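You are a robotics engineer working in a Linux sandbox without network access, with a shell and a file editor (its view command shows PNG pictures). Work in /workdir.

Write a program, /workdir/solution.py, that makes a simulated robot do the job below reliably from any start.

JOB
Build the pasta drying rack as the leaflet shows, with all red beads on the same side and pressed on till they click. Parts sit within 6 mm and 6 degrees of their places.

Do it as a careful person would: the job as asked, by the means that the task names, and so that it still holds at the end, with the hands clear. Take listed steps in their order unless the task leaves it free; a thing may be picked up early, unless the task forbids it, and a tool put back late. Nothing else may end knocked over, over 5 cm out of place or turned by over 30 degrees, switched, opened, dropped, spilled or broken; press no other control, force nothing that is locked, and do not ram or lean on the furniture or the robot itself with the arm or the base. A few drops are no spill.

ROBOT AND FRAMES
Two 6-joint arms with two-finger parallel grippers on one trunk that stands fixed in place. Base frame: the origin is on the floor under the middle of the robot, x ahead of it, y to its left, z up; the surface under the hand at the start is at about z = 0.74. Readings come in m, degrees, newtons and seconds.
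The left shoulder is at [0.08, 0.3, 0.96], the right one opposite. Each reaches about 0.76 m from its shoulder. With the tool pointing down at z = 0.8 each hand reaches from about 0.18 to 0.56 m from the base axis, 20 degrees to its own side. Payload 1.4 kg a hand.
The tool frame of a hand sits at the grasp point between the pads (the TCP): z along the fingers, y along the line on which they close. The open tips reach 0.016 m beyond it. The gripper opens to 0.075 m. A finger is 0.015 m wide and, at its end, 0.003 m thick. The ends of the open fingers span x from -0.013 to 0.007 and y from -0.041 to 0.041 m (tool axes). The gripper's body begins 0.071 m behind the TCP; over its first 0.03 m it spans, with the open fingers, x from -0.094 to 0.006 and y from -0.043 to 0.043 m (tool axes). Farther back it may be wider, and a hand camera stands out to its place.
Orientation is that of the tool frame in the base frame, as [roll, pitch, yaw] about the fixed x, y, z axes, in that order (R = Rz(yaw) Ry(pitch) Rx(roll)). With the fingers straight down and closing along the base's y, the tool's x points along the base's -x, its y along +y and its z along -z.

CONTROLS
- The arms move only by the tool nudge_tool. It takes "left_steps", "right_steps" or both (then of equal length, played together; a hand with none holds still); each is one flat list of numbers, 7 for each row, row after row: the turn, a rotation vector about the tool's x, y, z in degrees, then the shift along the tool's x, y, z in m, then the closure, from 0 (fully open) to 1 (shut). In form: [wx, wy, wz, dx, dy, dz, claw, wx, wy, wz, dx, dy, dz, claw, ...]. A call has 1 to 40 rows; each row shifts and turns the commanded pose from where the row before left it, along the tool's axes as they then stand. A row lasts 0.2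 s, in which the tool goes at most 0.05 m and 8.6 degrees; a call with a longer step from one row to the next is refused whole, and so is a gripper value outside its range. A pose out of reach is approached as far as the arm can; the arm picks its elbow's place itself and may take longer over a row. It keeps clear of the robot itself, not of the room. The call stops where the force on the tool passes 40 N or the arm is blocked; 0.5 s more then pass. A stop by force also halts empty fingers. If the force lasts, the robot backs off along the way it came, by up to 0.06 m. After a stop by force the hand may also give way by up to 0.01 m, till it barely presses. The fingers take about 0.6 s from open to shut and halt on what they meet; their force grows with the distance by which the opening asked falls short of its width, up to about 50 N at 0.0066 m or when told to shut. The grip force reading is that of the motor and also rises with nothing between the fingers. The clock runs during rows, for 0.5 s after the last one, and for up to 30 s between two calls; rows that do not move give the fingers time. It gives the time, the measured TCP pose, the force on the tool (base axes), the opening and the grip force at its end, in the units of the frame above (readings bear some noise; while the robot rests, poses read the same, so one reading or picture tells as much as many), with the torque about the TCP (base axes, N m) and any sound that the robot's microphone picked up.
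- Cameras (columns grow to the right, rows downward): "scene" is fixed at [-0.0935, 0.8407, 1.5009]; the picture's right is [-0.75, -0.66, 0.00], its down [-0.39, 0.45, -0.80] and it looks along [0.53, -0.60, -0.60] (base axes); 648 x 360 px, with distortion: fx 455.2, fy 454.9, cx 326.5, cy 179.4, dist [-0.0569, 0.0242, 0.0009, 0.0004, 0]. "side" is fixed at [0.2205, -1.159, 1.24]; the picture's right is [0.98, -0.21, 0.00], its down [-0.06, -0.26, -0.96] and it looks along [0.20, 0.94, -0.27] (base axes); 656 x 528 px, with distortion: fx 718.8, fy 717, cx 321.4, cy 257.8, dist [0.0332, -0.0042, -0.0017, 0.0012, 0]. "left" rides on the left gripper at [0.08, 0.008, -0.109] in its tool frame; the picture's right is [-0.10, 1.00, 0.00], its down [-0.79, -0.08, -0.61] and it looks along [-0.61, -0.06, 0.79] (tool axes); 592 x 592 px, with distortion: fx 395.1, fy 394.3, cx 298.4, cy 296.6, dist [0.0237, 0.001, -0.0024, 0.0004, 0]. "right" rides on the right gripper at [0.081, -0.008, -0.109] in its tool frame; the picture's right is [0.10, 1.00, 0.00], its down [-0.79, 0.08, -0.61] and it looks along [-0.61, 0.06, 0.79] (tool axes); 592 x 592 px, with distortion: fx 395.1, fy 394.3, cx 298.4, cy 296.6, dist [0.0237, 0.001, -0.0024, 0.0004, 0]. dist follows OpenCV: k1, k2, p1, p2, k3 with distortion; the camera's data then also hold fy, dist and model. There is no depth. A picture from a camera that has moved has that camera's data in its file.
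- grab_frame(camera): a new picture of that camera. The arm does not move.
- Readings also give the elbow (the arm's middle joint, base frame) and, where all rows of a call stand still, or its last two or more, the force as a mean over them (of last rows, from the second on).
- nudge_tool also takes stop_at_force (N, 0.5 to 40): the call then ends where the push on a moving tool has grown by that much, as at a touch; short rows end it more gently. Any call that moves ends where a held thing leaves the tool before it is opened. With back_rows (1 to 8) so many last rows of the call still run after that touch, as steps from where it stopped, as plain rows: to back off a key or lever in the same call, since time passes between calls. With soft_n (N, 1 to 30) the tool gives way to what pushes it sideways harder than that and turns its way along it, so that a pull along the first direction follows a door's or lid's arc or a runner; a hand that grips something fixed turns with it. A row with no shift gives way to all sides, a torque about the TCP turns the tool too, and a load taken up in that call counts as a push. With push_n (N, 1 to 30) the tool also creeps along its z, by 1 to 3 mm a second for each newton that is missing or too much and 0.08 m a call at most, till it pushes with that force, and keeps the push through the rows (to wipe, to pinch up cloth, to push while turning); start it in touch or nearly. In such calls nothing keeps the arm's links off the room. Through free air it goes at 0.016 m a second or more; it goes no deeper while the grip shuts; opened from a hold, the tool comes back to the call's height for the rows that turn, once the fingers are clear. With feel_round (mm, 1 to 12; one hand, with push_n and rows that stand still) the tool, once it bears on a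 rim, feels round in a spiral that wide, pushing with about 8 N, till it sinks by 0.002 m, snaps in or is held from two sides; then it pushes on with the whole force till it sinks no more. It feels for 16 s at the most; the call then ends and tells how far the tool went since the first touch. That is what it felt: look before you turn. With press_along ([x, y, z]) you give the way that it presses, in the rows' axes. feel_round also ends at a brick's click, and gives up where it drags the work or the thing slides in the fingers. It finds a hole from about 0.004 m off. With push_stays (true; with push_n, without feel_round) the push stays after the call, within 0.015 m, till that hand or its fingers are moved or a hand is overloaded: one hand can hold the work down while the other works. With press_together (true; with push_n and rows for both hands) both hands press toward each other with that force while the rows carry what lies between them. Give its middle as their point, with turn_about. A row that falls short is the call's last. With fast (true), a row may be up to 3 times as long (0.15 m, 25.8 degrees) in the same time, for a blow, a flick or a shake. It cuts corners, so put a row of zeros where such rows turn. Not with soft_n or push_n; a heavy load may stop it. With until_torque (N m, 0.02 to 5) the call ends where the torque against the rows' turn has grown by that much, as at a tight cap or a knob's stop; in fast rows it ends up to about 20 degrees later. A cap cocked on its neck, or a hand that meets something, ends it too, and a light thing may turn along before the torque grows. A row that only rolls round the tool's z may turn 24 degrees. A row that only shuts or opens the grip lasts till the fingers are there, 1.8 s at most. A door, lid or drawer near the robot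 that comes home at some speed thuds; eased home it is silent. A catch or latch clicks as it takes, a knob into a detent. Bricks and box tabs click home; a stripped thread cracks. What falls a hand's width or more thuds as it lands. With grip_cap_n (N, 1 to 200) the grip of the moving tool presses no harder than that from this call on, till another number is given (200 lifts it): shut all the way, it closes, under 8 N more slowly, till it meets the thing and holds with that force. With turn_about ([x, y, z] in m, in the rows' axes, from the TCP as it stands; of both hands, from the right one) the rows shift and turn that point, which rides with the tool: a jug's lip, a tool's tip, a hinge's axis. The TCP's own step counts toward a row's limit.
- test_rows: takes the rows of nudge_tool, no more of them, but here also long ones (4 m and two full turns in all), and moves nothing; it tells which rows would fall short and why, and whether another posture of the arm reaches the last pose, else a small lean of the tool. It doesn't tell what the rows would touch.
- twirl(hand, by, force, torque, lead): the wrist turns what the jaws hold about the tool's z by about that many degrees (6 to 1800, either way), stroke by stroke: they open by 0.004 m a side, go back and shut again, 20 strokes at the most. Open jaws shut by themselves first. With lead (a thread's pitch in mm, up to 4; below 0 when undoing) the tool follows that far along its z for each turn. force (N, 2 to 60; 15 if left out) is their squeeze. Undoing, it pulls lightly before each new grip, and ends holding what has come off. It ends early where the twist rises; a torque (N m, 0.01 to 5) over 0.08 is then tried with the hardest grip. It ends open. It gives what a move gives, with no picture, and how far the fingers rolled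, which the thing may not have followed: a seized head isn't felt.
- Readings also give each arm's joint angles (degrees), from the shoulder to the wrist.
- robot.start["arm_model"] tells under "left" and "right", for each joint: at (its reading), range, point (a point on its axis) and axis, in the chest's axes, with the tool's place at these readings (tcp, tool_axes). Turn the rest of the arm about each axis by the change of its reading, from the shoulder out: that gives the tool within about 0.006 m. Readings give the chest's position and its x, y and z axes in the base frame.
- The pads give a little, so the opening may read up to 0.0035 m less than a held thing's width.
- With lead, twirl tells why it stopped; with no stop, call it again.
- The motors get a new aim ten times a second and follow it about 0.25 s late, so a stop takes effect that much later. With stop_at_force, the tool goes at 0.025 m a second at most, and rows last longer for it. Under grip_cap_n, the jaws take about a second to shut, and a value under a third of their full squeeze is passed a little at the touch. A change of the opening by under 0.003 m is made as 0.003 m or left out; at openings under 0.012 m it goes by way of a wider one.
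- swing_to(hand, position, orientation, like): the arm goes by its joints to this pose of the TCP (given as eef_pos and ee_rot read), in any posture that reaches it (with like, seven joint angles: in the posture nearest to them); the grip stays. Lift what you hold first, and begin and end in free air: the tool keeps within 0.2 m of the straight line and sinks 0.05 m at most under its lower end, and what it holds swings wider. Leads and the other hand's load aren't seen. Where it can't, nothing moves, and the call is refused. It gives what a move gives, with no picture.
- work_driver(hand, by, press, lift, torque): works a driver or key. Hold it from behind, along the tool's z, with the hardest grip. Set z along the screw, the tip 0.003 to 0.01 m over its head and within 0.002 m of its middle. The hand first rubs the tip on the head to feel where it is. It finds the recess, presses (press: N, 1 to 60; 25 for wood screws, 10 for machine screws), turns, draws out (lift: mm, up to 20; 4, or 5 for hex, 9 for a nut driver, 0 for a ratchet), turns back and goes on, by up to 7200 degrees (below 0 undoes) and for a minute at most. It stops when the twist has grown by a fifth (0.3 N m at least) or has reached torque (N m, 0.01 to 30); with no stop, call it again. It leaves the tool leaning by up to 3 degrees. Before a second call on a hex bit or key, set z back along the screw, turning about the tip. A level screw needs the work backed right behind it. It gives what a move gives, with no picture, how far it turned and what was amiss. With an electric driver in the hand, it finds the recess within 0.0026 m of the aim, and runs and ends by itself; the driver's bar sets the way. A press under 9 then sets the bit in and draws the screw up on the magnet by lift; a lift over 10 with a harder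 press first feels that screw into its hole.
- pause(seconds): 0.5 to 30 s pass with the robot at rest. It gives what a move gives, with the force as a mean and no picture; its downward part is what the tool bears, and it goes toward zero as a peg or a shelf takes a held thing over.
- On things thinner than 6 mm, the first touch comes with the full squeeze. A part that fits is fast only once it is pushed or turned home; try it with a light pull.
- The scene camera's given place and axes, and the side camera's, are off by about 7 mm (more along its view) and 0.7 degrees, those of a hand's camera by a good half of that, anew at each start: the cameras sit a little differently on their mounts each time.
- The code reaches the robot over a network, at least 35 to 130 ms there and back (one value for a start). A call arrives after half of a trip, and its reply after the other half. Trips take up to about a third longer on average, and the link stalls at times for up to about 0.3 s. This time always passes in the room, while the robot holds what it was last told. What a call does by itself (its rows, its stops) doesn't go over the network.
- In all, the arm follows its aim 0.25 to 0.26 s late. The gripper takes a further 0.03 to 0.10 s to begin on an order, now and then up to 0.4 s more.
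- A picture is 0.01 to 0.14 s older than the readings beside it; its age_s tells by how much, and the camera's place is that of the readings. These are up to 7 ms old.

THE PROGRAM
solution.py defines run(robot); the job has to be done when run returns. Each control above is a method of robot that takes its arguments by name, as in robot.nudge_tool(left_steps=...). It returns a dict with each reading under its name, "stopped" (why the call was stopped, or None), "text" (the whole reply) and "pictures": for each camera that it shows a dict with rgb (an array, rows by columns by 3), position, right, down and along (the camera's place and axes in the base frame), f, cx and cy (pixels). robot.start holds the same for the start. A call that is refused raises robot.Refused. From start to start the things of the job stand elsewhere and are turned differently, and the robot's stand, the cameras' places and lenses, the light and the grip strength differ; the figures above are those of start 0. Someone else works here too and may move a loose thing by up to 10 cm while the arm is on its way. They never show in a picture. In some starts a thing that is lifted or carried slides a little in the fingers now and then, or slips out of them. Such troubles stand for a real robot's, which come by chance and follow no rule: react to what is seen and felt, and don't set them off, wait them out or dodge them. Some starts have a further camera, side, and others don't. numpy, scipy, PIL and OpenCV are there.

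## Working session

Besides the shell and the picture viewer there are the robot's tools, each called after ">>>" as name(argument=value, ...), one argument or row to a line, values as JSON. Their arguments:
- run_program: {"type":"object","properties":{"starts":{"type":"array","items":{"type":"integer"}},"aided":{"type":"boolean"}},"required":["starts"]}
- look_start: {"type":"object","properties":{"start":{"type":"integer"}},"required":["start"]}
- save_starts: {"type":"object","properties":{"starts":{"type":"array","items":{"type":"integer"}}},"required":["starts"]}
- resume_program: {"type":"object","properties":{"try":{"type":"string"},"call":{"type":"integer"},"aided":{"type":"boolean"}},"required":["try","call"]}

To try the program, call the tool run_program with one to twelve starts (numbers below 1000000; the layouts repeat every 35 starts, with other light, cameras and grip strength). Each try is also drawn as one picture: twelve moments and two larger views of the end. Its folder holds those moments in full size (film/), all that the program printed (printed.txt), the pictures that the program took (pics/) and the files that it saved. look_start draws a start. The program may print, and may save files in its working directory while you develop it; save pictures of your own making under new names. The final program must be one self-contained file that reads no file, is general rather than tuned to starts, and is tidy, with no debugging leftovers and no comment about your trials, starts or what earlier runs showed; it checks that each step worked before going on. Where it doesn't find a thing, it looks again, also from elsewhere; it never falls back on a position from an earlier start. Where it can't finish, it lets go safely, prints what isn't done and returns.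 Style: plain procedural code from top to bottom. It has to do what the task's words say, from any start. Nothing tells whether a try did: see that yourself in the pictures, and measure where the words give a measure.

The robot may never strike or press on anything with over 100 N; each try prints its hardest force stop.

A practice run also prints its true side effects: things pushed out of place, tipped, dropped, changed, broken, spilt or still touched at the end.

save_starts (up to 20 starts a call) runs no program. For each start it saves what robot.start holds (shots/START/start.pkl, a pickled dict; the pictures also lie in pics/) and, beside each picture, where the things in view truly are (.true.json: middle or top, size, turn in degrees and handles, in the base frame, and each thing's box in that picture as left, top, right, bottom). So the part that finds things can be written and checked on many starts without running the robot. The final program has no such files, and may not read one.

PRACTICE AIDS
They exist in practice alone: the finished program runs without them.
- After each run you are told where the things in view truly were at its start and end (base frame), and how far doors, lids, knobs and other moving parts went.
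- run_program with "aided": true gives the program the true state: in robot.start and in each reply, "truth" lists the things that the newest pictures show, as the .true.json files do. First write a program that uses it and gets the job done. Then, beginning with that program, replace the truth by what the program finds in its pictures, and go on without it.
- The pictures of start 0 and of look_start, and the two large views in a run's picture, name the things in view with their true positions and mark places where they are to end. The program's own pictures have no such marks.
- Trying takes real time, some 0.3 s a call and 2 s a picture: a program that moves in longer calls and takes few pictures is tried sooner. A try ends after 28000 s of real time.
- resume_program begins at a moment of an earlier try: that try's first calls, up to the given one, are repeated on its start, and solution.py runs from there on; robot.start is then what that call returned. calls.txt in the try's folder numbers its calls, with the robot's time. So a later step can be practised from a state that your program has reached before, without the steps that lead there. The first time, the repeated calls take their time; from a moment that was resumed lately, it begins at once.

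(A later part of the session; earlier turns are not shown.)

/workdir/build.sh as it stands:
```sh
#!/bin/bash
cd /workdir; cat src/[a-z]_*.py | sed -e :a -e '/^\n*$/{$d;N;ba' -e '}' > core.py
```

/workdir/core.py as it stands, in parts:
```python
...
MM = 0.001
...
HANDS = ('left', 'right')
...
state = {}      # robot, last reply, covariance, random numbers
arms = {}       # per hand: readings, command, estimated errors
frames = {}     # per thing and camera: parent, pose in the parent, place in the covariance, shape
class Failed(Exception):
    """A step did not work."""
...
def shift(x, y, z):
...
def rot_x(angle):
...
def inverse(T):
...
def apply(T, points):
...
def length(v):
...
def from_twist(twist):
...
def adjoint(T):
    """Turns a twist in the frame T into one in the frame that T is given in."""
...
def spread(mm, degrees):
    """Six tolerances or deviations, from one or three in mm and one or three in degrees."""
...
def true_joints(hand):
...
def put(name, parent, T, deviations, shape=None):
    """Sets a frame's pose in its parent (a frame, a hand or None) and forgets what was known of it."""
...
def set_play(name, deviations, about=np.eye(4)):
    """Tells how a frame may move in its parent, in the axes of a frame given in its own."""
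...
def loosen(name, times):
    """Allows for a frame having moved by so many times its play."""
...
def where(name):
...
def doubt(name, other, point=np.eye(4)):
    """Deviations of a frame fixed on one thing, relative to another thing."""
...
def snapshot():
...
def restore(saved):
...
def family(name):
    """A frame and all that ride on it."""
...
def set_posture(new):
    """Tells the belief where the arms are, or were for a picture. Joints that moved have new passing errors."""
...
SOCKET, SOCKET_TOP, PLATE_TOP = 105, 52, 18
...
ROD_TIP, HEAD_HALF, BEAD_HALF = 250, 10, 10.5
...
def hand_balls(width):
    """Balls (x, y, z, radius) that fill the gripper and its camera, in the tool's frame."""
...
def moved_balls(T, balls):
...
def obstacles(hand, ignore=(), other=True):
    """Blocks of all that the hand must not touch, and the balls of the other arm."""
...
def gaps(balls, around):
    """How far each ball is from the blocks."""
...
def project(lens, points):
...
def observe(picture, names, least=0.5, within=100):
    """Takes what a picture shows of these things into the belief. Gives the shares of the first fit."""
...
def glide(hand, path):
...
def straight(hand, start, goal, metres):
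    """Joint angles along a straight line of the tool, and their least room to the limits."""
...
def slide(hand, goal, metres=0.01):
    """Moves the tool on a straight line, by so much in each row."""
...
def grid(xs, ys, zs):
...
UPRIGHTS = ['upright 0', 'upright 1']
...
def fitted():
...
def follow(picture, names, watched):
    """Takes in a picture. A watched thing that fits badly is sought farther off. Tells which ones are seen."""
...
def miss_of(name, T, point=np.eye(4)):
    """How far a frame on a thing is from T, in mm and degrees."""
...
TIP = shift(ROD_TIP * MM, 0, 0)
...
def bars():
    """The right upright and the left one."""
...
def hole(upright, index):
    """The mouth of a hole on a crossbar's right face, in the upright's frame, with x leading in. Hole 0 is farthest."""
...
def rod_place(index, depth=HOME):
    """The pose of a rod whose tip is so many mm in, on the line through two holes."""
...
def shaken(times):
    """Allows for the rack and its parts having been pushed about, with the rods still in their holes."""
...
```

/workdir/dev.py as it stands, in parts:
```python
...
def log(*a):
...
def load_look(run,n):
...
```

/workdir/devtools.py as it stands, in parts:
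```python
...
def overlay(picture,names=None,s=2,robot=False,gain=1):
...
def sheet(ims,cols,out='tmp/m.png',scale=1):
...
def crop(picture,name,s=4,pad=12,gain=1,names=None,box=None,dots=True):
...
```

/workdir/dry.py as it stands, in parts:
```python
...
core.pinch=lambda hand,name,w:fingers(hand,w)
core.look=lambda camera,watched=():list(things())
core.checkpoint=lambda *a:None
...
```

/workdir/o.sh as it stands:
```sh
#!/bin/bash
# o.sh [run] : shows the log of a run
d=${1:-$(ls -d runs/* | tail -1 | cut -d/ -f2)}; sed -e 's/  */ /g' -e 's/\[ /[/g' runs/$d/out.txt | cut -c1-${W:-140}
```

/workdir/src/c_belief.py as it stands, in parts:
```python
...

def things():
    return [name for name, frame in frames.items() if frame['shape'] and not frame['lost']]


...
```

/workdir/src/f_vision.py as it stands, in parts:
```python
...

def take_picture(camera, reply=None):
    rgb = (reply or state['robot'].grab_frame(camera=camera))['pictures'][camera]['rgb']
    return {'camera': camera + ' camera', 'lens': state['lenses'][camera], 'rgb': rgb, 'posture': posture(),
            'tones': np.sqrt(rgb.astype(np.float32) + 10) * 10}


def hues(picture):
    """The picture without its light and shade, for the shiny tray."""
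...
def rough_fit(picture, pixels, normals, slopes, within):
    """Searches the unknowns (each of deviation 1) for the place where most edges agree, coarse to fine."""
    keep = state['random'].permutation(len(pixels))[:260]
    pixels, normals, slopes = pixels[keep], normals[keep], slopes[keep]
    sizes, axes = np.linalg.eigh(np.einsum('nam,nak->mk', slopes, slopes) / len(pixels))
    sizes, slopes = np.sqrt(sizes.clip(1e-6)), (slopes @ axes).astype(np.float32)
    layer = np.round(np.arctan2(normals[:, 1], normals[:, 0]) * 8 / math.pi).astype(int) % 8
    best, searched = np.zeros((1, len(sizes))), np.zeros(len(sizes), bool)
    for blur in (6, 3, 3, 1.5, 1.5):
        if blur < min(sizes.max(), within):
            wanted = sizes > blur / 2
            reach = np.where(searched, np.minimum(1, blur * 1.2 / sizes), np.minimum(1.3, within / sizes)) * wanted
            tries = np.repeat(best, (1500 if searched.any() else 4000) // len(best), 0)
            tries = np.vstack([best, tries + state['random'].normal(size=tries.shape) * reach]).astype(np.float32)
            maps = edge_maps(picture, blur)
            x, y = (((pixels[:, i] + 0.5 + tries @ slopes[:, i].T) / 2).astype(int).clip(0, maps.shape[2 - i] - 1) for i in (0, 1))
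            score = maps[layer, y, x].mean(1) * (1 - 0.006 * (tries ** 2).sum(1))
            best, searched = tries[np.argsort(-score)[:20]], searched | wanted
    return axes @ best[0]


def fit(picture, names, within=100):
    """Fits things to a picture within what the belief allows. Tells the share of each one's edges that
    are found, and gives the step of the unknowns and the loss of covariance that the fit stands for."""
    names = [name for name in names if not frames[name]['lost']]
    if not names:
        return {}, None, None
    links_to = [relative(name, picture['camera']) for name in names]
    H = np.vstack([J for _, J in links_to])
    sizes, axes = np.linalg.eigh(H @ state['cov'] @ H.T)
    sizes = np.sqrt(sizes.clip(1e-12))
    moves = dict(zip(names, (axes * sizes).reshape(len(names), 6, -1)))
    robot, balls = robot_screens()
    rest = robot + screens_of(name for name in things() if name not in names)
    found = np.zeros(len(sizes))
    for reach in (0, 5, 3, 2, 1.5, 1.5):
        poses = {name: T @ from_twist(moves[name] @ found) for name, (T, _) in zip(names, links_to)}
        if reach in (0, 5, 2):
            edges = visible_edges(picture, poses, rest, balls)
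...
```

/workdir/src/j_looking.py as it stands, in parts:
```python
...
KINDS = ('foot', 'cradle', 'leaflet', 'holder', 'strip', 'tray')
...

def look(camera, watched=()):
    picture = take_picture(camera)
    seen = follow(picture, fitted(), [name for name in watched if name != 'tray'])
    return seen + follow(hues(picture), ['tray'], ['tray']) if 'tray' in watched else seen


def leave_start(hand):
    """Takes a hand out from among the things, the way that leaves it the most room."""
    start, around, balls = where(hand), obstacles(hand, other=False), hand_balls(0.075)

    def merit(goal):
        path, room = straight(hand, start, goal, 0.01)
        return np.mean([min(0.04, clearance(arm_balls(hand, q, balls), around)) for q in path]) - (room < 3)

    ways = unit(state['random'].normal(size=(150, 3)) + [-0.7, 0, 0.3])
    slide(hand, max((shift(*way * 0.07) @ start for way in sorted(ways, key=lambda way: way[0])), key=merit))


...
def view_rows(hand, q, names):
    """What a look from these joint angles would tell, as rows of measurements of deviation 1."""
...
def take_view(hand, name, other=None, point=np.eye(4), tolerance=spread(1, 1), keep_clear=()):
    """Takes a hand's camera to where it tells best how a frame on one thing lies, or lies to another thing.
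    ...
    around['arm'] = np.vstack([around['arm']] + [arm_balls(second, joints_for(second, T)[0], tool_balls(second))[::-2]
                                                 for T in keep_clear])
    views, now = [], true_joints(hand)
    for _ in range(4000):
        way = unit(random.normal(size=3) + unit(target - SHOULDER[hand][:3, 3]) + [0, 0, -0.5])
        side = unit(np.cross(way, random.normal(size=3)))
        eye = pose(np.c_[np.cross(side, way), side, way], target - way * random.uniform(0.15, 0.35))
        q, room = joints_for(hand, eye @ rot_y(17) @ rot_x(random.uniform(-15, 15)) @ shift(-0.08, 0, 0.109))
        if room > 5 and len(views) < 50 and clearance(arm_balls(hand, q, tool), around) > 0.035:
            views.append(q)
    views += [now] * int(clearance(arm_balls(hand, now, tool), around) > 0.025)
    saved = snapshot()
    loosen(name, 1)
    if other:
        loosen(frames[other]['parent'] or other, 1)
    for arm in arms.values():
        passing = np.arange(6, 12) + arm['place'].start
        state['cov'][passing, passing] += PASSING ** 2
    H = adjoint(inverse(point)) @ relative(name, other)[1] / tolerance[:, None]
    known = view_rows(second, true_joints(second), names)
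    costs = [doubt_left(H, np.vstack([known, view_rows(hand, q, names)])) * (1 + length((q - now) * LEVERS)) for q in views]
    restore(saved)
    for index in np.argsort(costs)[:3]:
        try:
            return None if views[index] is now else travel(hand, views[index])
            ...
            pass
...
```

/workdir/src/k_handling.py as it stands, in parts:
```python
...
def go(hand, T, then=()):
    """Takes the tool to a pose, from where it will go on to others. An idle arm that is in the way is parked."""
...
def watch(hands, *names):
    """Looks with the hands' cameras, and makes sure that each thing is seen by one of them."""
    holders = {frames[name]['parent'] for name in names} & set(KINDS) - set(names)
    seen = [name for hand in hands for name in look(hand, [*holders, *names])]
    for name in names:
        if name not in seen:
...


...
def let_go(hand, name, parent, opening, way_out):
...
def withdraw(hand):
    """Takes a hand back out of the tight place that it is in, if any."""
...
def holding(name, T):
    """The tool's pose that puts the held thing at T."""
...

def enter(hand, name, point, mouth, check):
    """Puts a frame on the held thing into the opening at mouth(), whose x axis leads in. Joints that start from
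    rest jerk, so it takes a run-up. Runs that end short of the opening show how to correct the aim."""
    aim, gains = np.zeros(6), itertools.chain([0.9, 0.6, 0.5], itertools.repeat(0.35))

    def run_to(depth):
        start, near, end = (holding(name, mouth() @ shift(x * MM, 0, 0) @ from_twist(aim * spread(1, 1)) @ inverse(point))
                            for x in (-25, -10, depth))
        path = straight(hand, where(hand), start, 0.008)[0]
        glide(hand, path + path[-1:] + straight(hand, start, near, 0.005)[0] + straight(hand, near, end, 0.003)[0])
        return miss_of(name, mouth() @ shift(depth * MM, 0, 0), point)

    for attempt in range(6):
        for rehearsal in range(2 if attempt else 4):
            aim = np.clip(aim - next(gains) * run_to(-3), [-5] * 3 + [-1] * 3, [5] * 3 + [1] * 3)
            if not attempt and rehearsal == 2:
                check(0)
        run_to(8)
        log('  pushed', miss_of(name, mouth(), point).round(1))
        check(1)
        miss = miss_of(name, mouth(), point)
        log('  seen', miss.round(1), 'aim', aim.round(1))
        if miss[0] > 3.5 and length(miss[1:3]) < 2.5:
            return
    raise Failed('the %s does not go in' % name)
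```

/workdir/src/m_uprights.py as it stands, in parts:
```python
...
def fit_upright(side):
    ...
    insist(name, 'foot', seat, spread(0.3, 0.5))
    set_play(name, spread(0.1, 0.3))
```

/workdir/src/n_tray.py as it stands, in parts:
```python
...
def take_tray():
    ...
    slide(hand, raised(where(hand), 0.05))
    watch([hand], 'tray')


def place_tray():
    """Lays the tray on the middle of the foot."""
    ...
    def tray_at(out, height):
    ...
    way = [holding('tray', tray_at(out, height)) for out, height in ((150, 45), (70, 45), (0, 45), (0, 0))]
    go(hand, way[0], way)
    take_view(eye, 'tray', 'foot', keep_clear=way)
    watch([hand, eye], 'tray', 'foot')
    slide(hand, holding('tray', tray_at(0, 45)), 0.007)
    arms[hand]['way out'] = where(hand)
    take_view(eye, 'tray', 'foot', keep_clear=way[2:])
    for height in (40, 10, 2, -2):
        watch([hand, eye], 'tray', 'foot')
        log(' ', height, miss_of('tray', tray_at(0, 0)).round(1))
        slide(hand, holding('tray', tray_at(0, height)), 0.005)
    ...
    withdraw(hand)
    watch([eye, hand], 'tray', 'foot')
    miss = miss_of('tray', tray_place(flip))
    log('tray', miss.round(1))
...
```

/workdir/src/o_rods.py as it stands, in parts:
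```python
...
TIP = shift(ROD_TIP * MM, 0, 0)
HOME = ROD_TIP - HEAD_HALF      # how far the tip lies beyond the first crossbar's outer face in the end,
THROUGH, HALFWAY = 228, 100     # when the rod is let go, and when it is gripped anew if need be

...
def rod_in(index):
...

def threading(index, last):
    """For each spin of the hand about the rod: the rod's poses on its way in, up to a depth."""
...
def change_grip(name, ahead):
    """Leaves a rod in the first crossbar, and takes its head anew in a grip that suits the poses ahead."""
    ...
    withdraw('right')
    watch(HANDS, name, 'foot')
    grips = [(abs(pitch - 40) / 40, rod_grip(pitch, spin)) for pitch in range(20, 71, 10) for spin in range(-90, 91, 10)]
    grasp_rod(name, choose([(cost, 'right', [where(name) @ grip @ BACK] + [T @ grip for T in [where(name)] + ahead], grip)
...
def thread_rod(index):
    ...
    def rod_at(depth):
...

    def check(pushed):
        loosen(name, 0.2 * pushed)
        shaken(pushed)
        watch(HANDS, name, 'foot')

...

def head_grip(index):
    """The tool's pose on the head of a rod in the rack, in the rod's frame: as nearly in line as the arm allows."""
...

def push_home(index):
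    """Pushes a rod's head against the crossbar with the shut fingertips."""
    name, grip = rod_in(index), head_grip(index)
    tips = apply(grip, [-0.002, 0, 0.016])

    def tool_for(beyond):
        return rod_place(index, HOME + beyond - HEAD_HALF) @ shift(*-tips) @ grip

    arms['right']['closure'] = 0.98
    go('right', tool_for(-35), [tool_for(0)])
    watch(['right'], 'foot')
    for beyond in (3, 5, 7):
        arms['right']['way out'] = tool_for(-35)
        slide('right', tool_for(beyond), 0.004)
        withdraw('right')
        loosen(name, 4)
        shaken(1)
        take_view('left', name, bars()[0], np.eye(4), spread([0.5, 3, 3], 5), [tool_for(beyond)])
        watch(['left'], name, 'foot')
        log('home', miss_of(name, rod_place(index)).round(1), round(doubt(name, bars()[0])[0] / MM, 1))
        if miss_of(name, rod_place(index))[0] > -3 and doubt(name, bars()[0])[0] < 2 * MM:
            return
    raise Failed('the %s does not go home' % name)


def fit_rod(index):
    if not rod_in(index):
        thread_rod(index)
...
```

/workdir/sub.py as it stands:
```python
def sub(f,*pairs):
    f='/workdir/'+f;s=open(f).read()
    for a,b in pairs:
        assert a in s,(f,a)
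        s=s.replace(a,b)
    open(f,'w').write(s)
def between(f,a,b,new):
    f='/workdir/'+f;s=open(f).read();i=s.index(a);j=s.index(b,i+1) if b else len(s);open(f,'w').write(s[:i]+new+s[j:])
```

View /workdir/tmp/m.png

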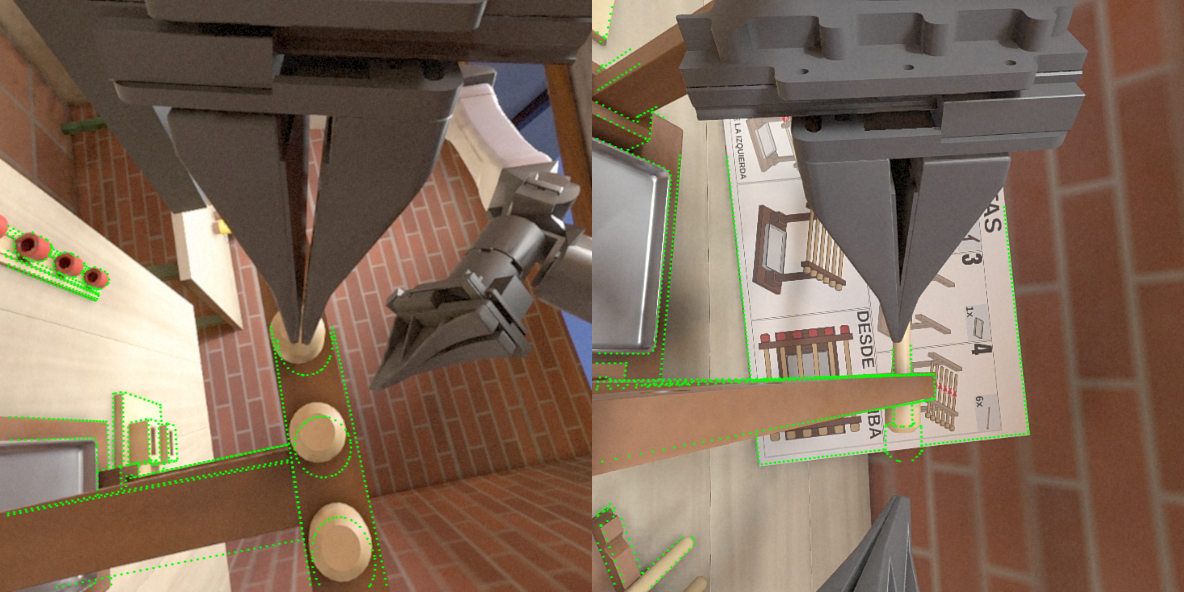

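```bash
cd /workdir; ./o.sh 032_start26 | sed -n '/^186 spin/,/^207 /p;/^228 spin/,/^249 /p' | cut -c1-90; cat tmp/d30.txt; cat > t.py <<'EOF'
from dev import *
ims=[]
for n in (198,201,216,243,246,263):
    for k in (n,):
        import os
        while not os.path.exists(f'runs/032_start26/looks/{k}.pkl') : k+=1
        p=load_look('032_start26',k);follow(p,fitted(),['rod 5','foot'])
        im=crop(p,'rod 5',4,0,1.3,box=grid((215,275),(-20,20),(-20,20)));print(k,p['camera'],im.shape);ims.append(cv2.resize(im,None,fx=400/im.shape[1],fy=400/im.shape[1]))
sheet([i[::-1,::-1] for i in ims],3)
EOF
python t.py
```

```text
186 spin -40
192 look left rod5:0.67/58 d0.3/0.1 foot:0.84/655 d0.1/0.0
193 look right rod5:0.76/71 d0.7/0.1 foot:0.59/286 d0.1/0.0
197 look left rod5:0.66/56 d0.1/0.0 foot:0.86/659 d0.1/0.0
198 look right rod5:0.78/73 d0.3/0.1 foot:0.58/317 d0.1/0.0
200 pushed [7. -0.8 0.8 -0.1 -0.1 -0.1]
201 look left rod5:0.81/59 d0.3/0.1 foot:0.83/663 d0.3/0.0
202 look right rod5:0.79/66 d0.3/0.3 foot:0.65/326 d0.5/0.0
202 seen [2.6 -0.8 0.9 0. -0.4 -0.2] aim [1.6 -1.4 3.9 -0.4 -0.3 0.2]
205 pushed [3.1 -0.3 -1.6 -0.1 0.6 -0. ]
206 look left rod5:0.73/61 d0.2/0.1 foot:0.84/666 d0.6/0.0
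207 look right rod5:0.87/64 d0.3/0.1 foot:0.65/326 d0.4/0.0
228 spin -40
234 look left rod5:0.38/47 d0.0/0.0 foot:0.66/495 d0.2/0.1
235 look right rod5:0.81/65 d0.0/0.1 foot:0.71/293 d0.2/0.0
239 look left rod5:0.82/44 d0.9/1.4 foot:0.64/501 d0.1/0.0
240 look right rod5:0.79/71 d1.1/0.4 foot:0.72/324 d0.2/0.0
242 pushed [3.6 0.6 -1.4 0. 0.5 0.1]
243 look left rod5:0.41/46 d0.0/0.0 foot:0.78/500 d2.8/0.2
244 look right rod5:0.75/66 d0.5/1.9 foot:0.60/331 d0.3/0.0
244 seen [-1.8 0.3 -10.6 -0. 2.5 0.1] aim [1.6 -0.8 3.8 -0.3 -0.2 0.2]
247 pushed [-0.2 0.1 -4.8 0.2 0.9 -0.1]
248 look left rod5:0.78/50 d0.5/0.6 foot:0.82/497 d0.8/0.3
249 look right rod5:0.85/66 d0.2/0.4 foot:0.68/349 d0.9/0.3
198 right camera (216, 204, 3)
201 left camera (640, 388, 3)
216 left camera (640, 388, 3)
243 left camera (372, 492, 3)
248 left camera (376, 488, 3)
263 left camera (360, 492, 3)
```

View /workdir/tmp/m.png

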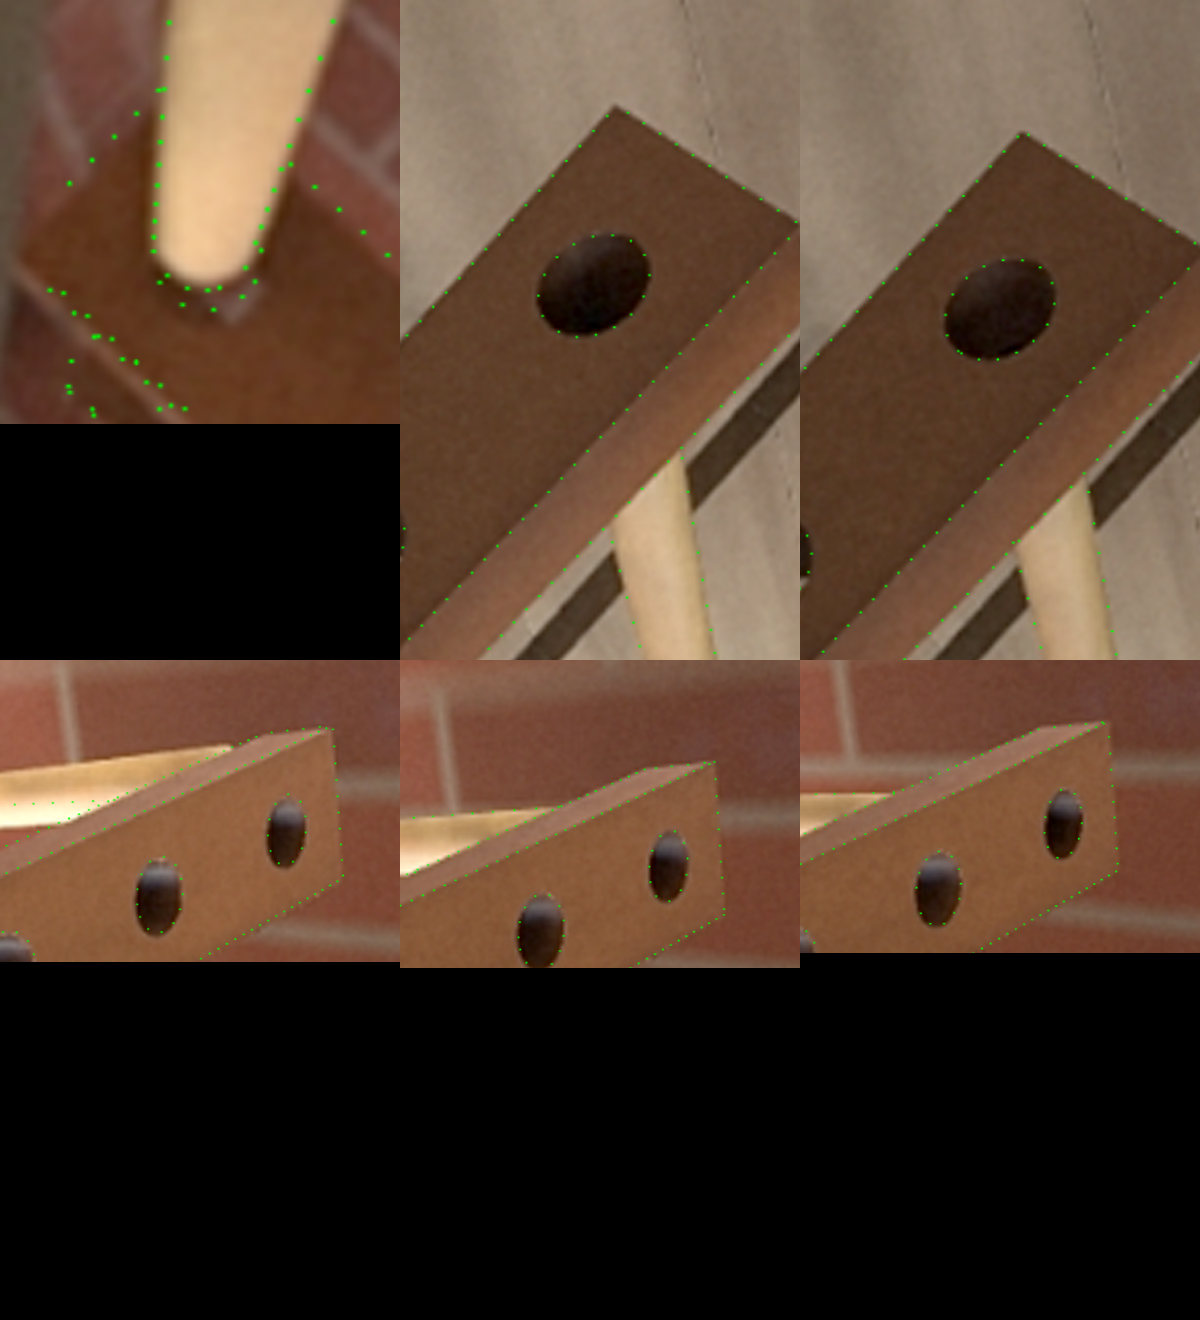

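```bash
cd /workdir; cat > t.py <<'EOF'
from dev import *
ims=[]
for n,rod in ((198,5),(202,5),(207,5),(217,5),(227,5),(244,5),(254,5),(264,5),(322,4),(432,2)):
    p=load_look('032_start26',n);rod='rod %d'%rod
    uv=project(p['lens'],apply(inverse(where(p['camera']))@where(rod),[[.25,0,0]]))[0].astype(int)
    im=p['rgb'][uv[1]-20:uv[1]+20,uv[0]-20:uv[0]+20,::-1]
    ims.append((255*(cv2.resize(im,None,fx=6,fy=6,interpolation=cv2.INTER_CUBIC)/255.)**.6).astype(np.uint8))
sheet(ims,5)
EOF
python t.py
```

```text
(no output)
```

View /workdir/tmp/m.png

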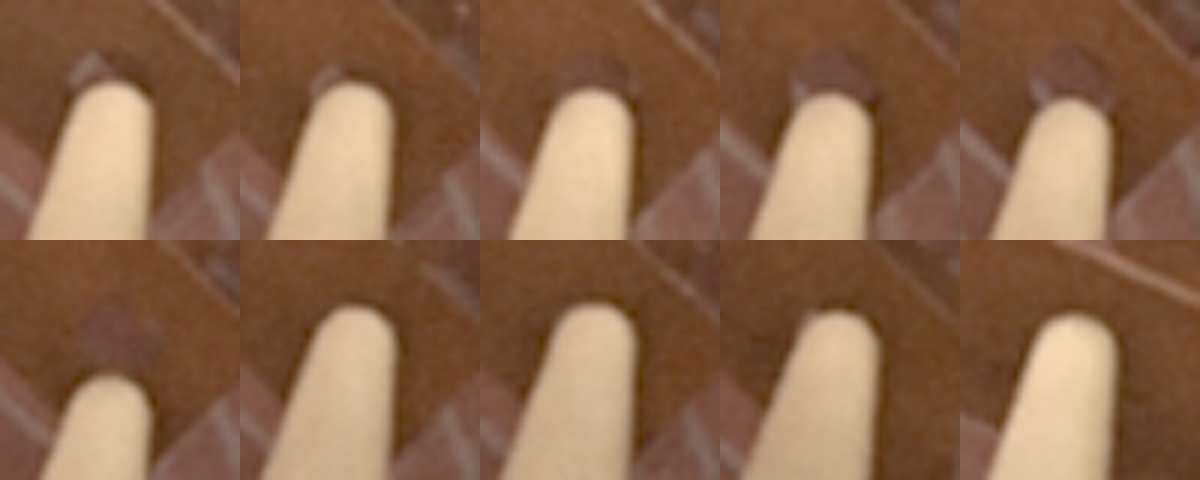

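```bash
cd /workdir; cat > t.py <<'EOF'
from dev import *
p=load_look('032_start26',198);B=bars()[0]
T=lambda:miss_of('rod 5',rod_place(0,0)@rot_x(-40)@TIP,TIP).round(1)
print(T(),(doubt('rod 5',B,TIP)/spread(1,1)).round(2),'cam',(doubt(B,'right camera',hole(B,0))/spread(1,1)).round(2))
S=snapshot();print({k:(round(a,2),int(b)) for k,(a,b) in fit(p,fitted())[0].items()})
follow(p,fitted(),['rod 5','foot']);print(T());a=overlay(p,s=2,gain=1.6)
for t in (1,3,10):
    restore(S);loosen(B,t);sh=observe(p,[B,'rod 5']);print(t,T(),sh)
cv2.imwrite('tmp/m.png',a[::-1,::-1][:900])
EOF
python t.py
```

```text
[-3.2 -0.8  0.2  0.1 -0.1 -0.3] [1.18 0.33 1.36 1.39 0.29 0.14] cam [1.07 0.66 0.82 0.11 0.15 0.17]
{'foot': (np.float64(0.56), 160), 'cradle': (np.float64(0.68), 107), 'rod 2': (np.float64(0.81), 47), 'rod 3': (np.float64(0.75), 55), 'rod 4': (np.float64(0.9), 60), 'rod 5': (np.float64(0.83), 72), 'leaflet': (np.float64(0.42), 215), 'holder': (np.float64(0.92), 12), 'upright 0': (np.float64(0.86), 42), 'upright 1': (np.float64(0.43), 116), 'bead 0': (np.float64(0.73), 11), 'bead 1': (np.float64(0.67), 12), 'bead 2': (np.float64(0.73), 11)}
[-3.9 -0.6 -1.2  0.3  0.1 -0.3]
1 [-4.2 -1.2 -2.1  0.4 -0.2 -0.1] {'upright 1': (np.float64(0.6810344827586207), np.int64(116)), 'rod 5': (np.float64(0.821917808219178), np.int64(73))}
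3 [-5.6 -1.6 -2.7  0.6 -0.5 -0. ] {'upright 1': (np.float64(0.7478260869565218), np.int64(115)), 'rod 5': (np.float64(0.821917808219178), np.int64(73))}
10 [-10.5  -1.7  -2.4   0.5  -0.6  -0. ] {'upright 1': (np.float64(0.7711864406779662), np.int64(118)), 'rod 5': (np.float64(0.821917808219178), np.int64(73))}
```

View /workdir/tmp/m.png

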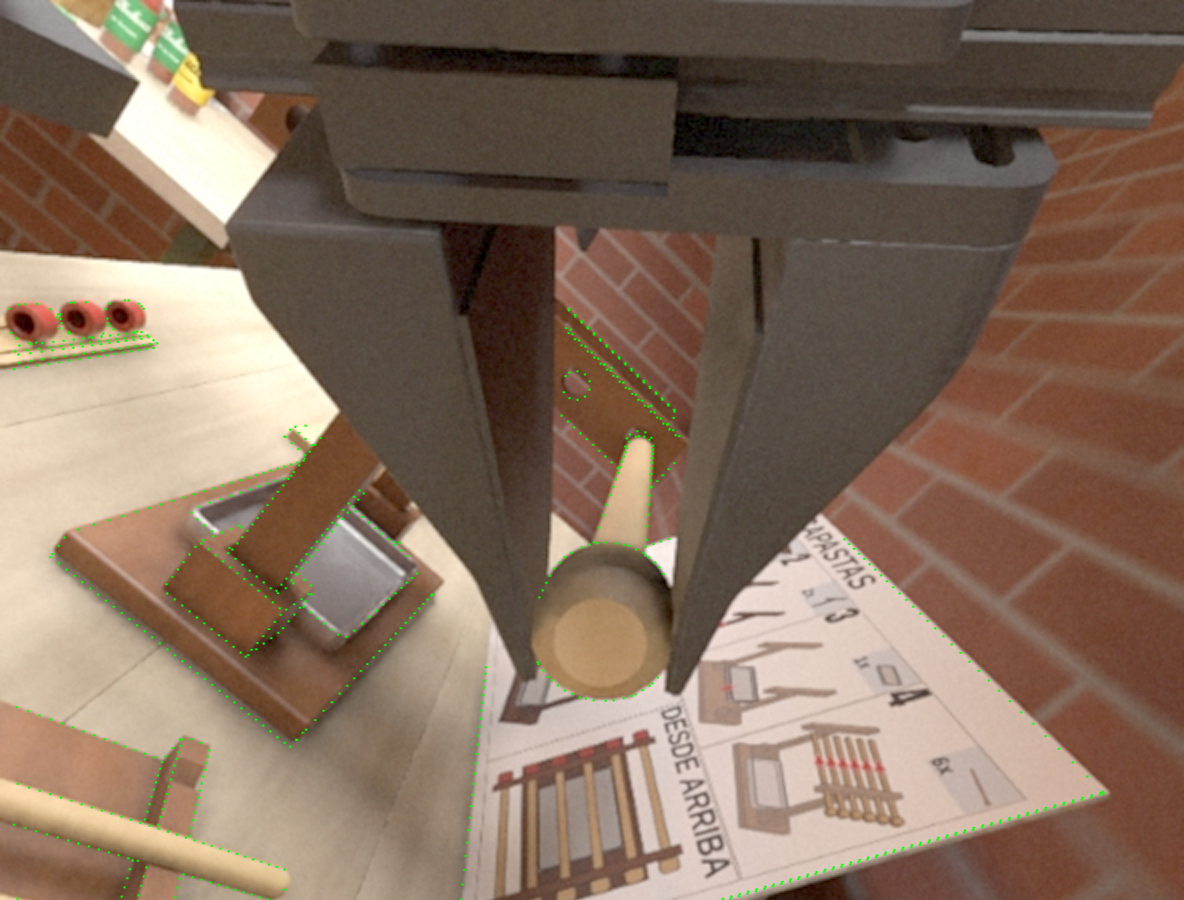

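```bash
cd /workdir; python - <<'EOF'
from sub import *
sub('src/f_vision.py',("""    sizes, axes = np.linalg.eigh(H @ state['cov'] @ H.T)
    sizes = np.sqrt(sizes.clip(1e-12))""","""    jitter = np.vstack([adjoint(inverse(T)) for T, _ in links_to]) * JITTER
    sizes, axes = np.linalg.eigh(H @ state['cov'] @ H.T + jitter @ jitter.T)
    sizes = np.sqrt(sizes.clip(1e-12))"""),
("def take_picture(","JITTER = spread(0.3, 0.07)      # errors that all things in one picture share, as a shift of the camera\n\n\ndef take_picture("))
EOF
./build.sh; cat > t.py <<'EOF'
from dev import *
import time
def chain(ns,rod,idx,spin,depth,mode,jit):
    core.JITTER=spread(.3,.07)*jit
    P=[load_look('032_start26',n) for n in ns][::1];load_look('032_start26',ns[0]);B=bars()[depth>100];out=[]
    for u in UPRIGHTS: set_play(u,spread(.15,.5))
    shaken(.5)
    for p in P:
        set_posture(p['posture'])
        if mode==0: seen=follow(p,fitted(),[rod,'foot'])
        else: seen=follow(p,[n for n in fitted() if n in family('foot')+[rod]],[rod,B])
        out.append(miss_of(rod,rod_place(idx,depth)@rot_x(spin)@TIP,TIP)[:3].round(1))
    print(mode,jit,out[-2],out[-1],(doubt(rod,B,TIP)/MM)[:3].round(1),{k:round(float(a),2) for k,(a,b) in fit(p,[rod,B,'foot'],1)[0].items()})
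for ns,a in (((192,193,197,198),('rod 5',0,-40,0)),((234,235,239,240),('rod 5',0,-40,0))):
  for mode,jit in ((0,0),(0,1),(1,0),(1,1),(1,2)): chain(ns,*a,mode,jit)
EOF
python t.py
```

```text
0 0 [-2.6 -0.6 -0.3] [-3.3 -0.4 -1.8] [0.7 0.3 0.9] {'rod 5': 0.85, 'upright 1': 0.5, 'foot': 0.59}
0 1 [-2.6 -0.7 -0.3] [-3.2 -0.7 -1.9] [0.7 0.3 0.9] {'rod 5': 0.86, 'upright 1': 0.67, 'foot': 0.65}
1 0 [-2.5 -0.6 -0.3] [-4.  -1.  -2.4] [1.9 0.4 0.9] {'rod 5': 0.85, 'upright 1': 0.74, 'foot': 0.68}
1 1 [-2.5 -0.7 -0.4] [-3.1 -0.7 -1.6] [0.8 0.3 0.9] {'rod 5': 0.88, 'upright 1': 0.63, 'foot': 0.66}
1 2 [-2.5 -0.8 -0.4] [-3.  -0.7 -1.4] [0.9 0.3 0.9] {'rod 5': 0.86, 'upright 1': 0.62, 'foot': 0.67}
0 0 [-1.1  0.4 -5.6] [-0.6  0.7 -5.1] [0.8 0.3 0.5] {'rod 5': 0.78, 'upright 1': 0.72, 'foot': 0.73}
0 1 [-1.1  0.7 -5.3] [-0.8  0.8 -5. ] [0.8 0.4 0.5] {'rod 5': 0.82, 'upright 1': 0.71, 'foot': 0.74}
1 0 [-2.3  0.6 -4.9] [-2.4  0.5 -4.6] [0.9 0.4 0.7] {'rod 5': 0.94, 'upright 1': 0.76, 'foot': 0.72}
1 1 [-2.4  0.7 -4.8] [-2.5  0.6 -4.6] [1.  0.4 0.7] {'rod 5': 0.89, 'upright 1': 0.75, 'foot': 0.72}
1 2 [-2.3  0.7 -4.8] [-2.3  0.7 -4.6] [1.  0.4 0.6] {'rod 5': 0.89, 'upright 1': 0.75, 'foot': 0.74}
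```

```bash
cd /workdir; python - <<'EOF'
from sub import *
sub('src/f_vision.py',("""    keep = state['random'].permutation(len(pixels))[:260]
""","""    telling = length(np.einsum('na,nam->nm', normals, slopes)).clip(0.3, 10)
    keep = state['random'].choice(len(pixels), 260, p=telling / telling.sum())
"""))
sub('src/c_belief.py',("def things():",'''def lineage(name):
    """A frame and those that it rides on, the lowest first."""
    return [] if name is None or name in HANDS else lineage(frames[name]['parent']) + [name]


def things():'''))
between('src/j_looking.py','def look(','def leave_start','''def look(camera, names):
    """Takes a picture of these things, with what they stand on and what stands there too. Tells which are seen."""
    picture, watched = take_picture(camera), list(dict.fromkeys(part for name in names for part in lineage(name)))
    seen = follow(picture, [name for name in fitted() if lineage(name)[0] in watched], [name for name in watched if name != 'tray'])
    return seen + follow(hues(picture), ['tray'], ['tray']) if 'tray' in watched else seen


''')
sub('src/k_handling.py',("""    holders = {frames[name]['parent'] for name in names} & set(KINDS) - set(names)
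    seen = [name for hand in hands for name in look(hand, [*holders, *names])]
""","""    seen = [name for hand in hands for name in look(hand, names)]
"""))
EOF
./build.sh; cat > t.py <<'EOF'
from dev import *
def redo(n,names,pre=lambda:None):
    p=load_look('032_start26',n)
    for u in UPRIGHTS: set_play(u,spread(.15,.5))
    pre();core.take_picture=lambda c:p;seen=look(p['camera'].split()[0],names);return p,seen
ims=[]
for n,rod,i in((291,'rod 5',0),(349,'rod 4',1),(403,'rod 3',2)):
    p,seen=redo(n,[rod]);print(n,seen,miss_of(rod,rod_place(i)).round(1));ims.append(overlay(p,s=1,gain=1.4))
for n in (234,235,243,244):
    p,seen=redo(n,['rod 5','upright 1'],lambda:loosen('rod 5',.5));print(n,seen,miss_of('rod 5',rod_place(0,0)@rot_x(-40)@TIP,TIP).round(1))
p,seen=redo(507,['rod 1','upright 1']);print(seen);ims.append(overlay(p,s=1,gain=1.4))
sheet(ims,2)
EOF
python t.py
```

```text
291 ['foot', 'upright 0', 'rod 5'] [-10.1  -0.   -0.7   0.   -0.1  -0. ]
349 ['foot', 'upright 0', 'rod 4'] [ 0.3 -0.1 -0.  -0.3  0.1  0. ]
403 ['foot', 'upright 0', 'rod 3'] [-0.7  0.2 -0.6 -0.  -0.1 -0. ]
234 ['rod 5', 'foot', 'upright 1'] [-33.5   0.6  -7.6   0.7   1.1   0. ]
235 ['rod 5', 'foot', 'upright 1'] [-35.4   0.8  -5.4   0.6   0.8  -0.2]
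243 ['rod 5', 'foot', 'upright 1'] [ -0.6   1.9 -11.5  -0.1   2.8   0.2]
244 ['rod 5', 'foot', 'upright 1'] [ -2.3   0.  -10.1  -0.1   2.3   0.1]
['foot', 'upright 0', 'rod 1', 'upright 1']
```

View /workdir/tmp/m.png

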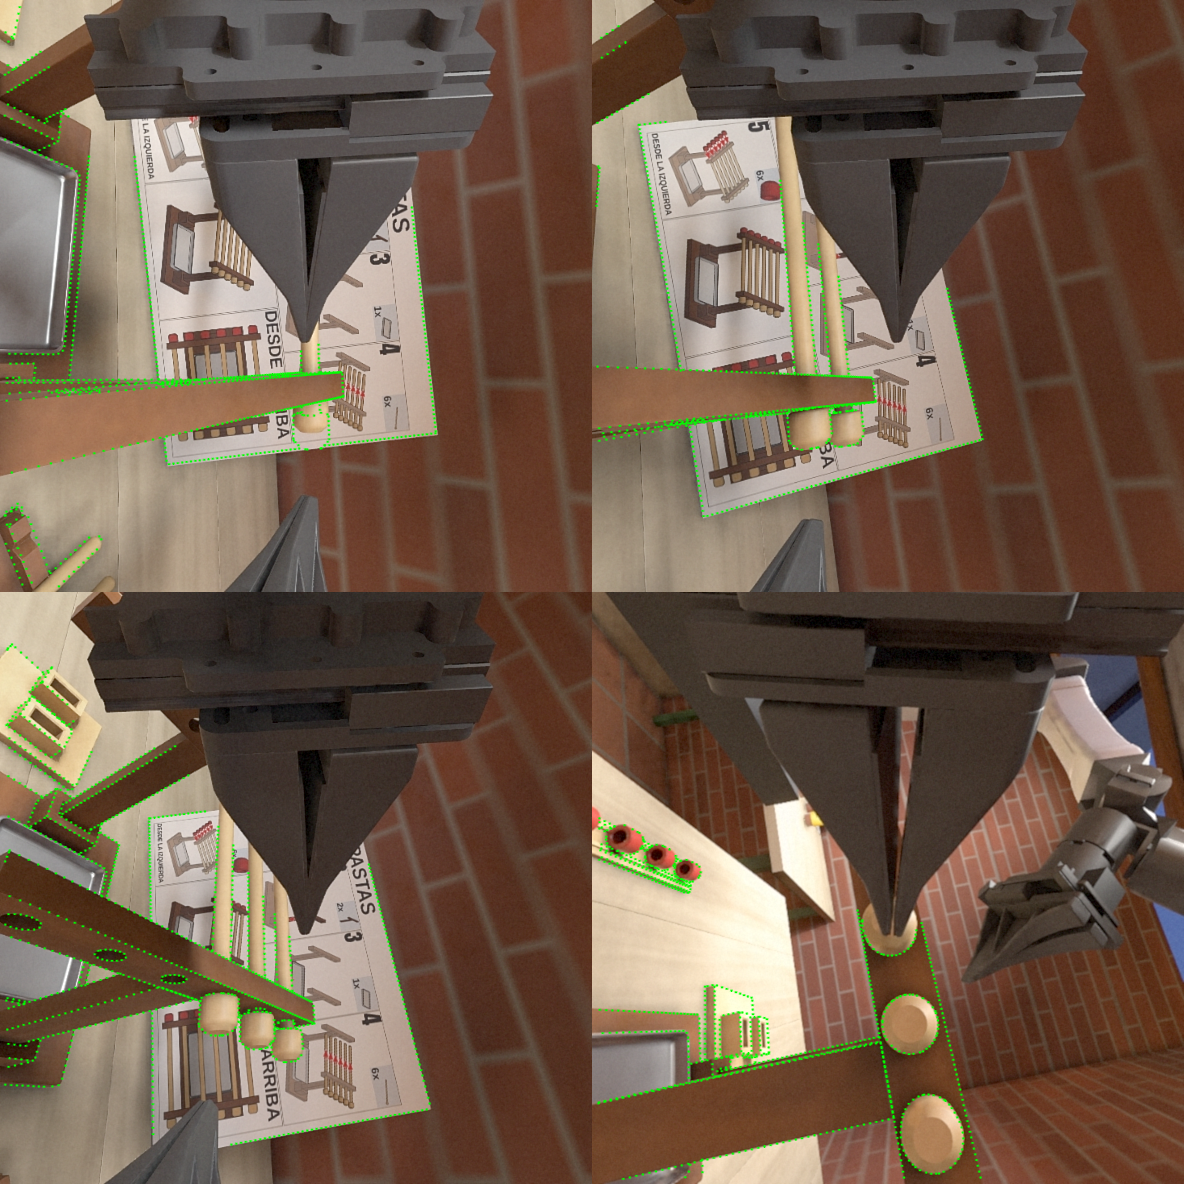

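```bash
cd /workdir; python - <<'EOF'
from sub import *
between('src/k_handling.py','def enter(',None,'''def enter(hand, name, point, mouth, check):
    """Puts a frame on the held thing into the opening at mouth(), whose x axis leads in. Joints that start from
    rest jerk, so it takes a run-up. Runs that end short of the opening show how to correct the aim."""
    aim, gains = np.zeros(6), itertools.chain([0.9, 0.6, 0.5], itertools.repeat(0.35))

    def tool_for(depth):
        return holding(name, mouth() @ shift(depth * MM, 0, 0) @ from_twist((aim + aside) * spread(1, 1)) @ inverse(point))

    def run_to(depth):
        start, near = tool_for(-25), tool_for(-10)
        path = straight(hand, where(hand), start, 0.008)[0]
        glide(hand, path + path[-1:] + straight(hand, start, near, 0.005)[0] + straight(hand, near, tool_for(depth), 0.003)[0])

    def rehearse():
        run_to(-3)
        miss = miss_of(name, mouth() @ shift(-3 * MM, 0, 0), point)
        aim[:] = np.clip(aim - next(gains) * (miss - aside), [-5] * 3 + [-1] * 3, [5] * 3 + [1] * 3)

    def looked(pushed):
        check(pushed)
        return miss_of(name, mouth(), point)

    for attempt, (y, z) in enumerate(((0, 0), (0, 0), (0, 1.3), (0, -1.3), (1.3, 0), (-1.3, 0))):
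        aside = np.array([0, y, z, 0, 0, 0])
        for _ in range(1 if attempt else 3):
            rehearse()
        for _ in range(3):
            surprise = length((miss_of(name, mouth(), point) - looked(0))[1:3])
            log('  surprise', surprise.round(1))
            rehearse()
            if surprise < 0.8:
                break
        run_to(8)
        log('  pushed', miss_of(name, mouth(), point).round(1))
        miss = looked(1)
        log('  seen', miss.round(1), 'aim', aim.round(1))
        if 1 < miss[0] < 5 and length(miss[1:3]) < 1.5:
            slide(hand, tool_for(11), 0.003)
            miss = looked(1)
            log('  seen', miss.round(1))
        if miss[0] > 5 and length(miss[1:3]) < 2.5:
            return
    raise Failed('the %s does not go in' % name)


''')
between('src/o_rods.py','    def check(pushed)','def head_grip','''    def check(pushed, *uprights):
        loosen(name, 0.1 + 0.3 * pushed)
        shaken(0.3 + 0.7 * pushed)
        watch(HANDS[::-1], name, *uprights)

    def advance(depth, upright=first):
        slide('right', holding(name, rod_at(depth)), 0.006)
        if depth == NEAR_SECOND:
            take_view('left', name, second, TIP, spread([1.5, 0.5, 0.5], 1), [holding(name, rod_at(HOME))])
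        check(0.7, upright)
        log('  at', depth, miss_of(name, rod_at(depth) @ TIP, TIP).round(1))
        if length(miss_of(name, rod_at(depth))[:3]) > 13:
            raise Failed('the %s is stuck' % name)

    go('right', holding(name, rod_at(-35)), [holding(name, rod_at(depth)) for depth in (last / 2, last)])
    arms['left']['closure'] = 1.0
    take_view('left', name, first, TIP, spread([1.5, 0.5, 0.5], 1), [holding(name, rod_at(depth)) for depth in (0, last / 2, last)])
    check(1, first)
    arms['right']['way out'] = holding(name, rod_at(-35))
    enter('right', name, TIP, lambda: rod_at(0) @ TIP, lambda pushed: check(pushed, first))
    advance(30)
    if last == HALFWAY:
        advance(HALFWAY)
        change_grip(name, [rod_at(depth) for depth in (NEAR_SECOND, THROUGH)])
    advance(NEAR_SECOND, second)
    enter('right', name, TIP, lambda: rod_at(2 * SOCKET) @ TIP, lambda pushed: check(pushed, second))
    around, fingers = obstacles('right'), hand_balls(arms['right']['width'])
    advance(max(depth for depth in range(THROUGH, HOME + 3) if depth == THROUGH
                or gaps(moved_balls(holding(name, rod_at(depth)), fingers), around).min() > -0.003), second)
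    depth = min(HOME, HOME + miss_of(name, rod_place(index))[0])
    let_go('right', name, second, 0.033, shift(*-rod_place(index)[:3, 0] * 0.04) @ where('right'))
    lay_rod(name, index, depth, 1.5)
    withdraw('right')


''')
sub('src/o_rods.py',("THROUGH, HALFWAY = 228, 100     # when the rod is let go, and when it is gripped anew if need be",
"HALFWAY, NEAR_SECOND, THROUGH = 100, 188, 228       # where the grip may be changed, and before and in the second crossbar"),
("outer face in the end,","outer face in the end"),
("def threading(",'''def lay_rod(name, index, depth, unsure):
    """Takes in that a rod lies in its two holes, at a depth that is so many mm unsure."""
    put(name, bars()[1], inverse(where(bars()[1])) @ rod_place(index, depth), spread([unsure, 20, 20], [0, 5, 5]))
    set_play(name, spread([2, 0.3, 0.3], [0, 0.3, 0.3]), TIP)
    frames[name]['hole'] = index
    shaken(0)


def threading('''),
("    watch(HANDS, name, 'foot')\n    grips","    watch(HANDS[::-1], name)\n    grips"))
between('src/o_rods.py','def push_home','def fit_rod','''def push_home(index):
    """Pushes a rod's head against the crossbar with the fingertips, unless it is seen to be there."""
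    name, grip = rod_in(index), head_grip(index)
    tips = apply(grip, [-0.002, 0, 0.016])

    def tool_for(beyond):
        return rod_place(index, HOME + beyond - HEAD_HALF) @ shift(*-tips) @ grip

    for beyond in (3, 5, 7, None):
        shaken(1)
        take_view('left', name, bars()[0], np.eye(4), spread([0.5, 3, 3], 5), [tool_for(7)])
        watch(['left'], name, bars()[0])
        log('home', miss_of(name, rod_place(index)).round(1), round(doubt(name, bars()[0])[0] / MM, 1))
        if miss_of(name, rod_place(index))[0] > -3.5 and doubt(name, bars()[0])[0] < 1.5 * MM:
            return
        if beyond is None:
            raise Failed('the %s does not go home' % name)
        arms['right']['closure'] = 0.95
        go('right', tool_for(-35), [tool_for(0)])
        watch(['right'], name, bars()[0])
        arms['right']['way out'] = tool_for(-35)
        slide('right', tool_for(beyond), 0.004)
        withdraw('right')
        lay_rod(name, index, HOME - 1, 5)


''')
sub('src/m_uprights.py',("set_play(name, spread(0.1, 0.3))","set_play(name, spread(0.15, 0.4))"))
sub('src/j_looking.py',("known = view_rows(second, true_joints(second), names)","known = view_rows(second, true_joints(second), names) / 2"),("len(views) < 50","len(views) < 70"))
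between('src/n_tray.py',"    go(hand, way[0], way)","        log(' ', height","""    go(hand, way[0], way)
    watch([hand], 'tray')
    slide(hand, holding('tray', tray_at(0, 45)), 0.007)
    arms[hand]['way out'] = where(hand)
    for height in (40, 10, 2, -2):
        watch([hand], 'tray', 'foot')
""")
sub('src/n_tray.py',("    watch([eye, hand], 'tray', 'foot')\n    miss","    watch([hand], 'tray')\n    take_view(eye, 'tray', 'foot')\n    watch([eye], 'tray')\n    miss"))
sub('src/p_beads.py',("""        loosen(name, 0.2 * pushed)
        shaken(pushed)
        watch(HANDS[::-1], name, 'foot')""","""        loosen(name, 0.1 + 0.2 * pushed)
        shaken(0.3 + 0.7 * pushed)
        watch(HANDS[::-1], name, rod)"""))
sub('dry.py',("core.look=lambda camera,watched=()","core.look=lambda camera,names"))
EOF
./build.sh; cat tmp/d30.txt; python t4.py FUTRB 26
```

```text
 options 267
  gap -0.001 at 0 ball -12 room 12 [-51.  35. 115.  40.  -1.  -5.] [ 0.22 -0.51  0.77] [-0.12  0.12 -0.98]
  gap -0.001 at 0 ball -12 room 21 [-51.  35. 115.  40.  -1.  -5.] [ 0.22 -0.51  0.77] [-0.12  0.12 -0.98]
  gap -0.001 at 0 ball -12 room 29 [-51.  35. 115.  40.  -1.  -5.] [ 0.22 -0.51  0.77] [-0.12  0.12 -0.98]
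30 stopped
26 (0.58 0.05 82) F1 U0 U0 T1.1/0.3[0, 0] R3 R2 R2 R2 R2 R2 B3 B3 B3 B3 B3 B3 48s
```

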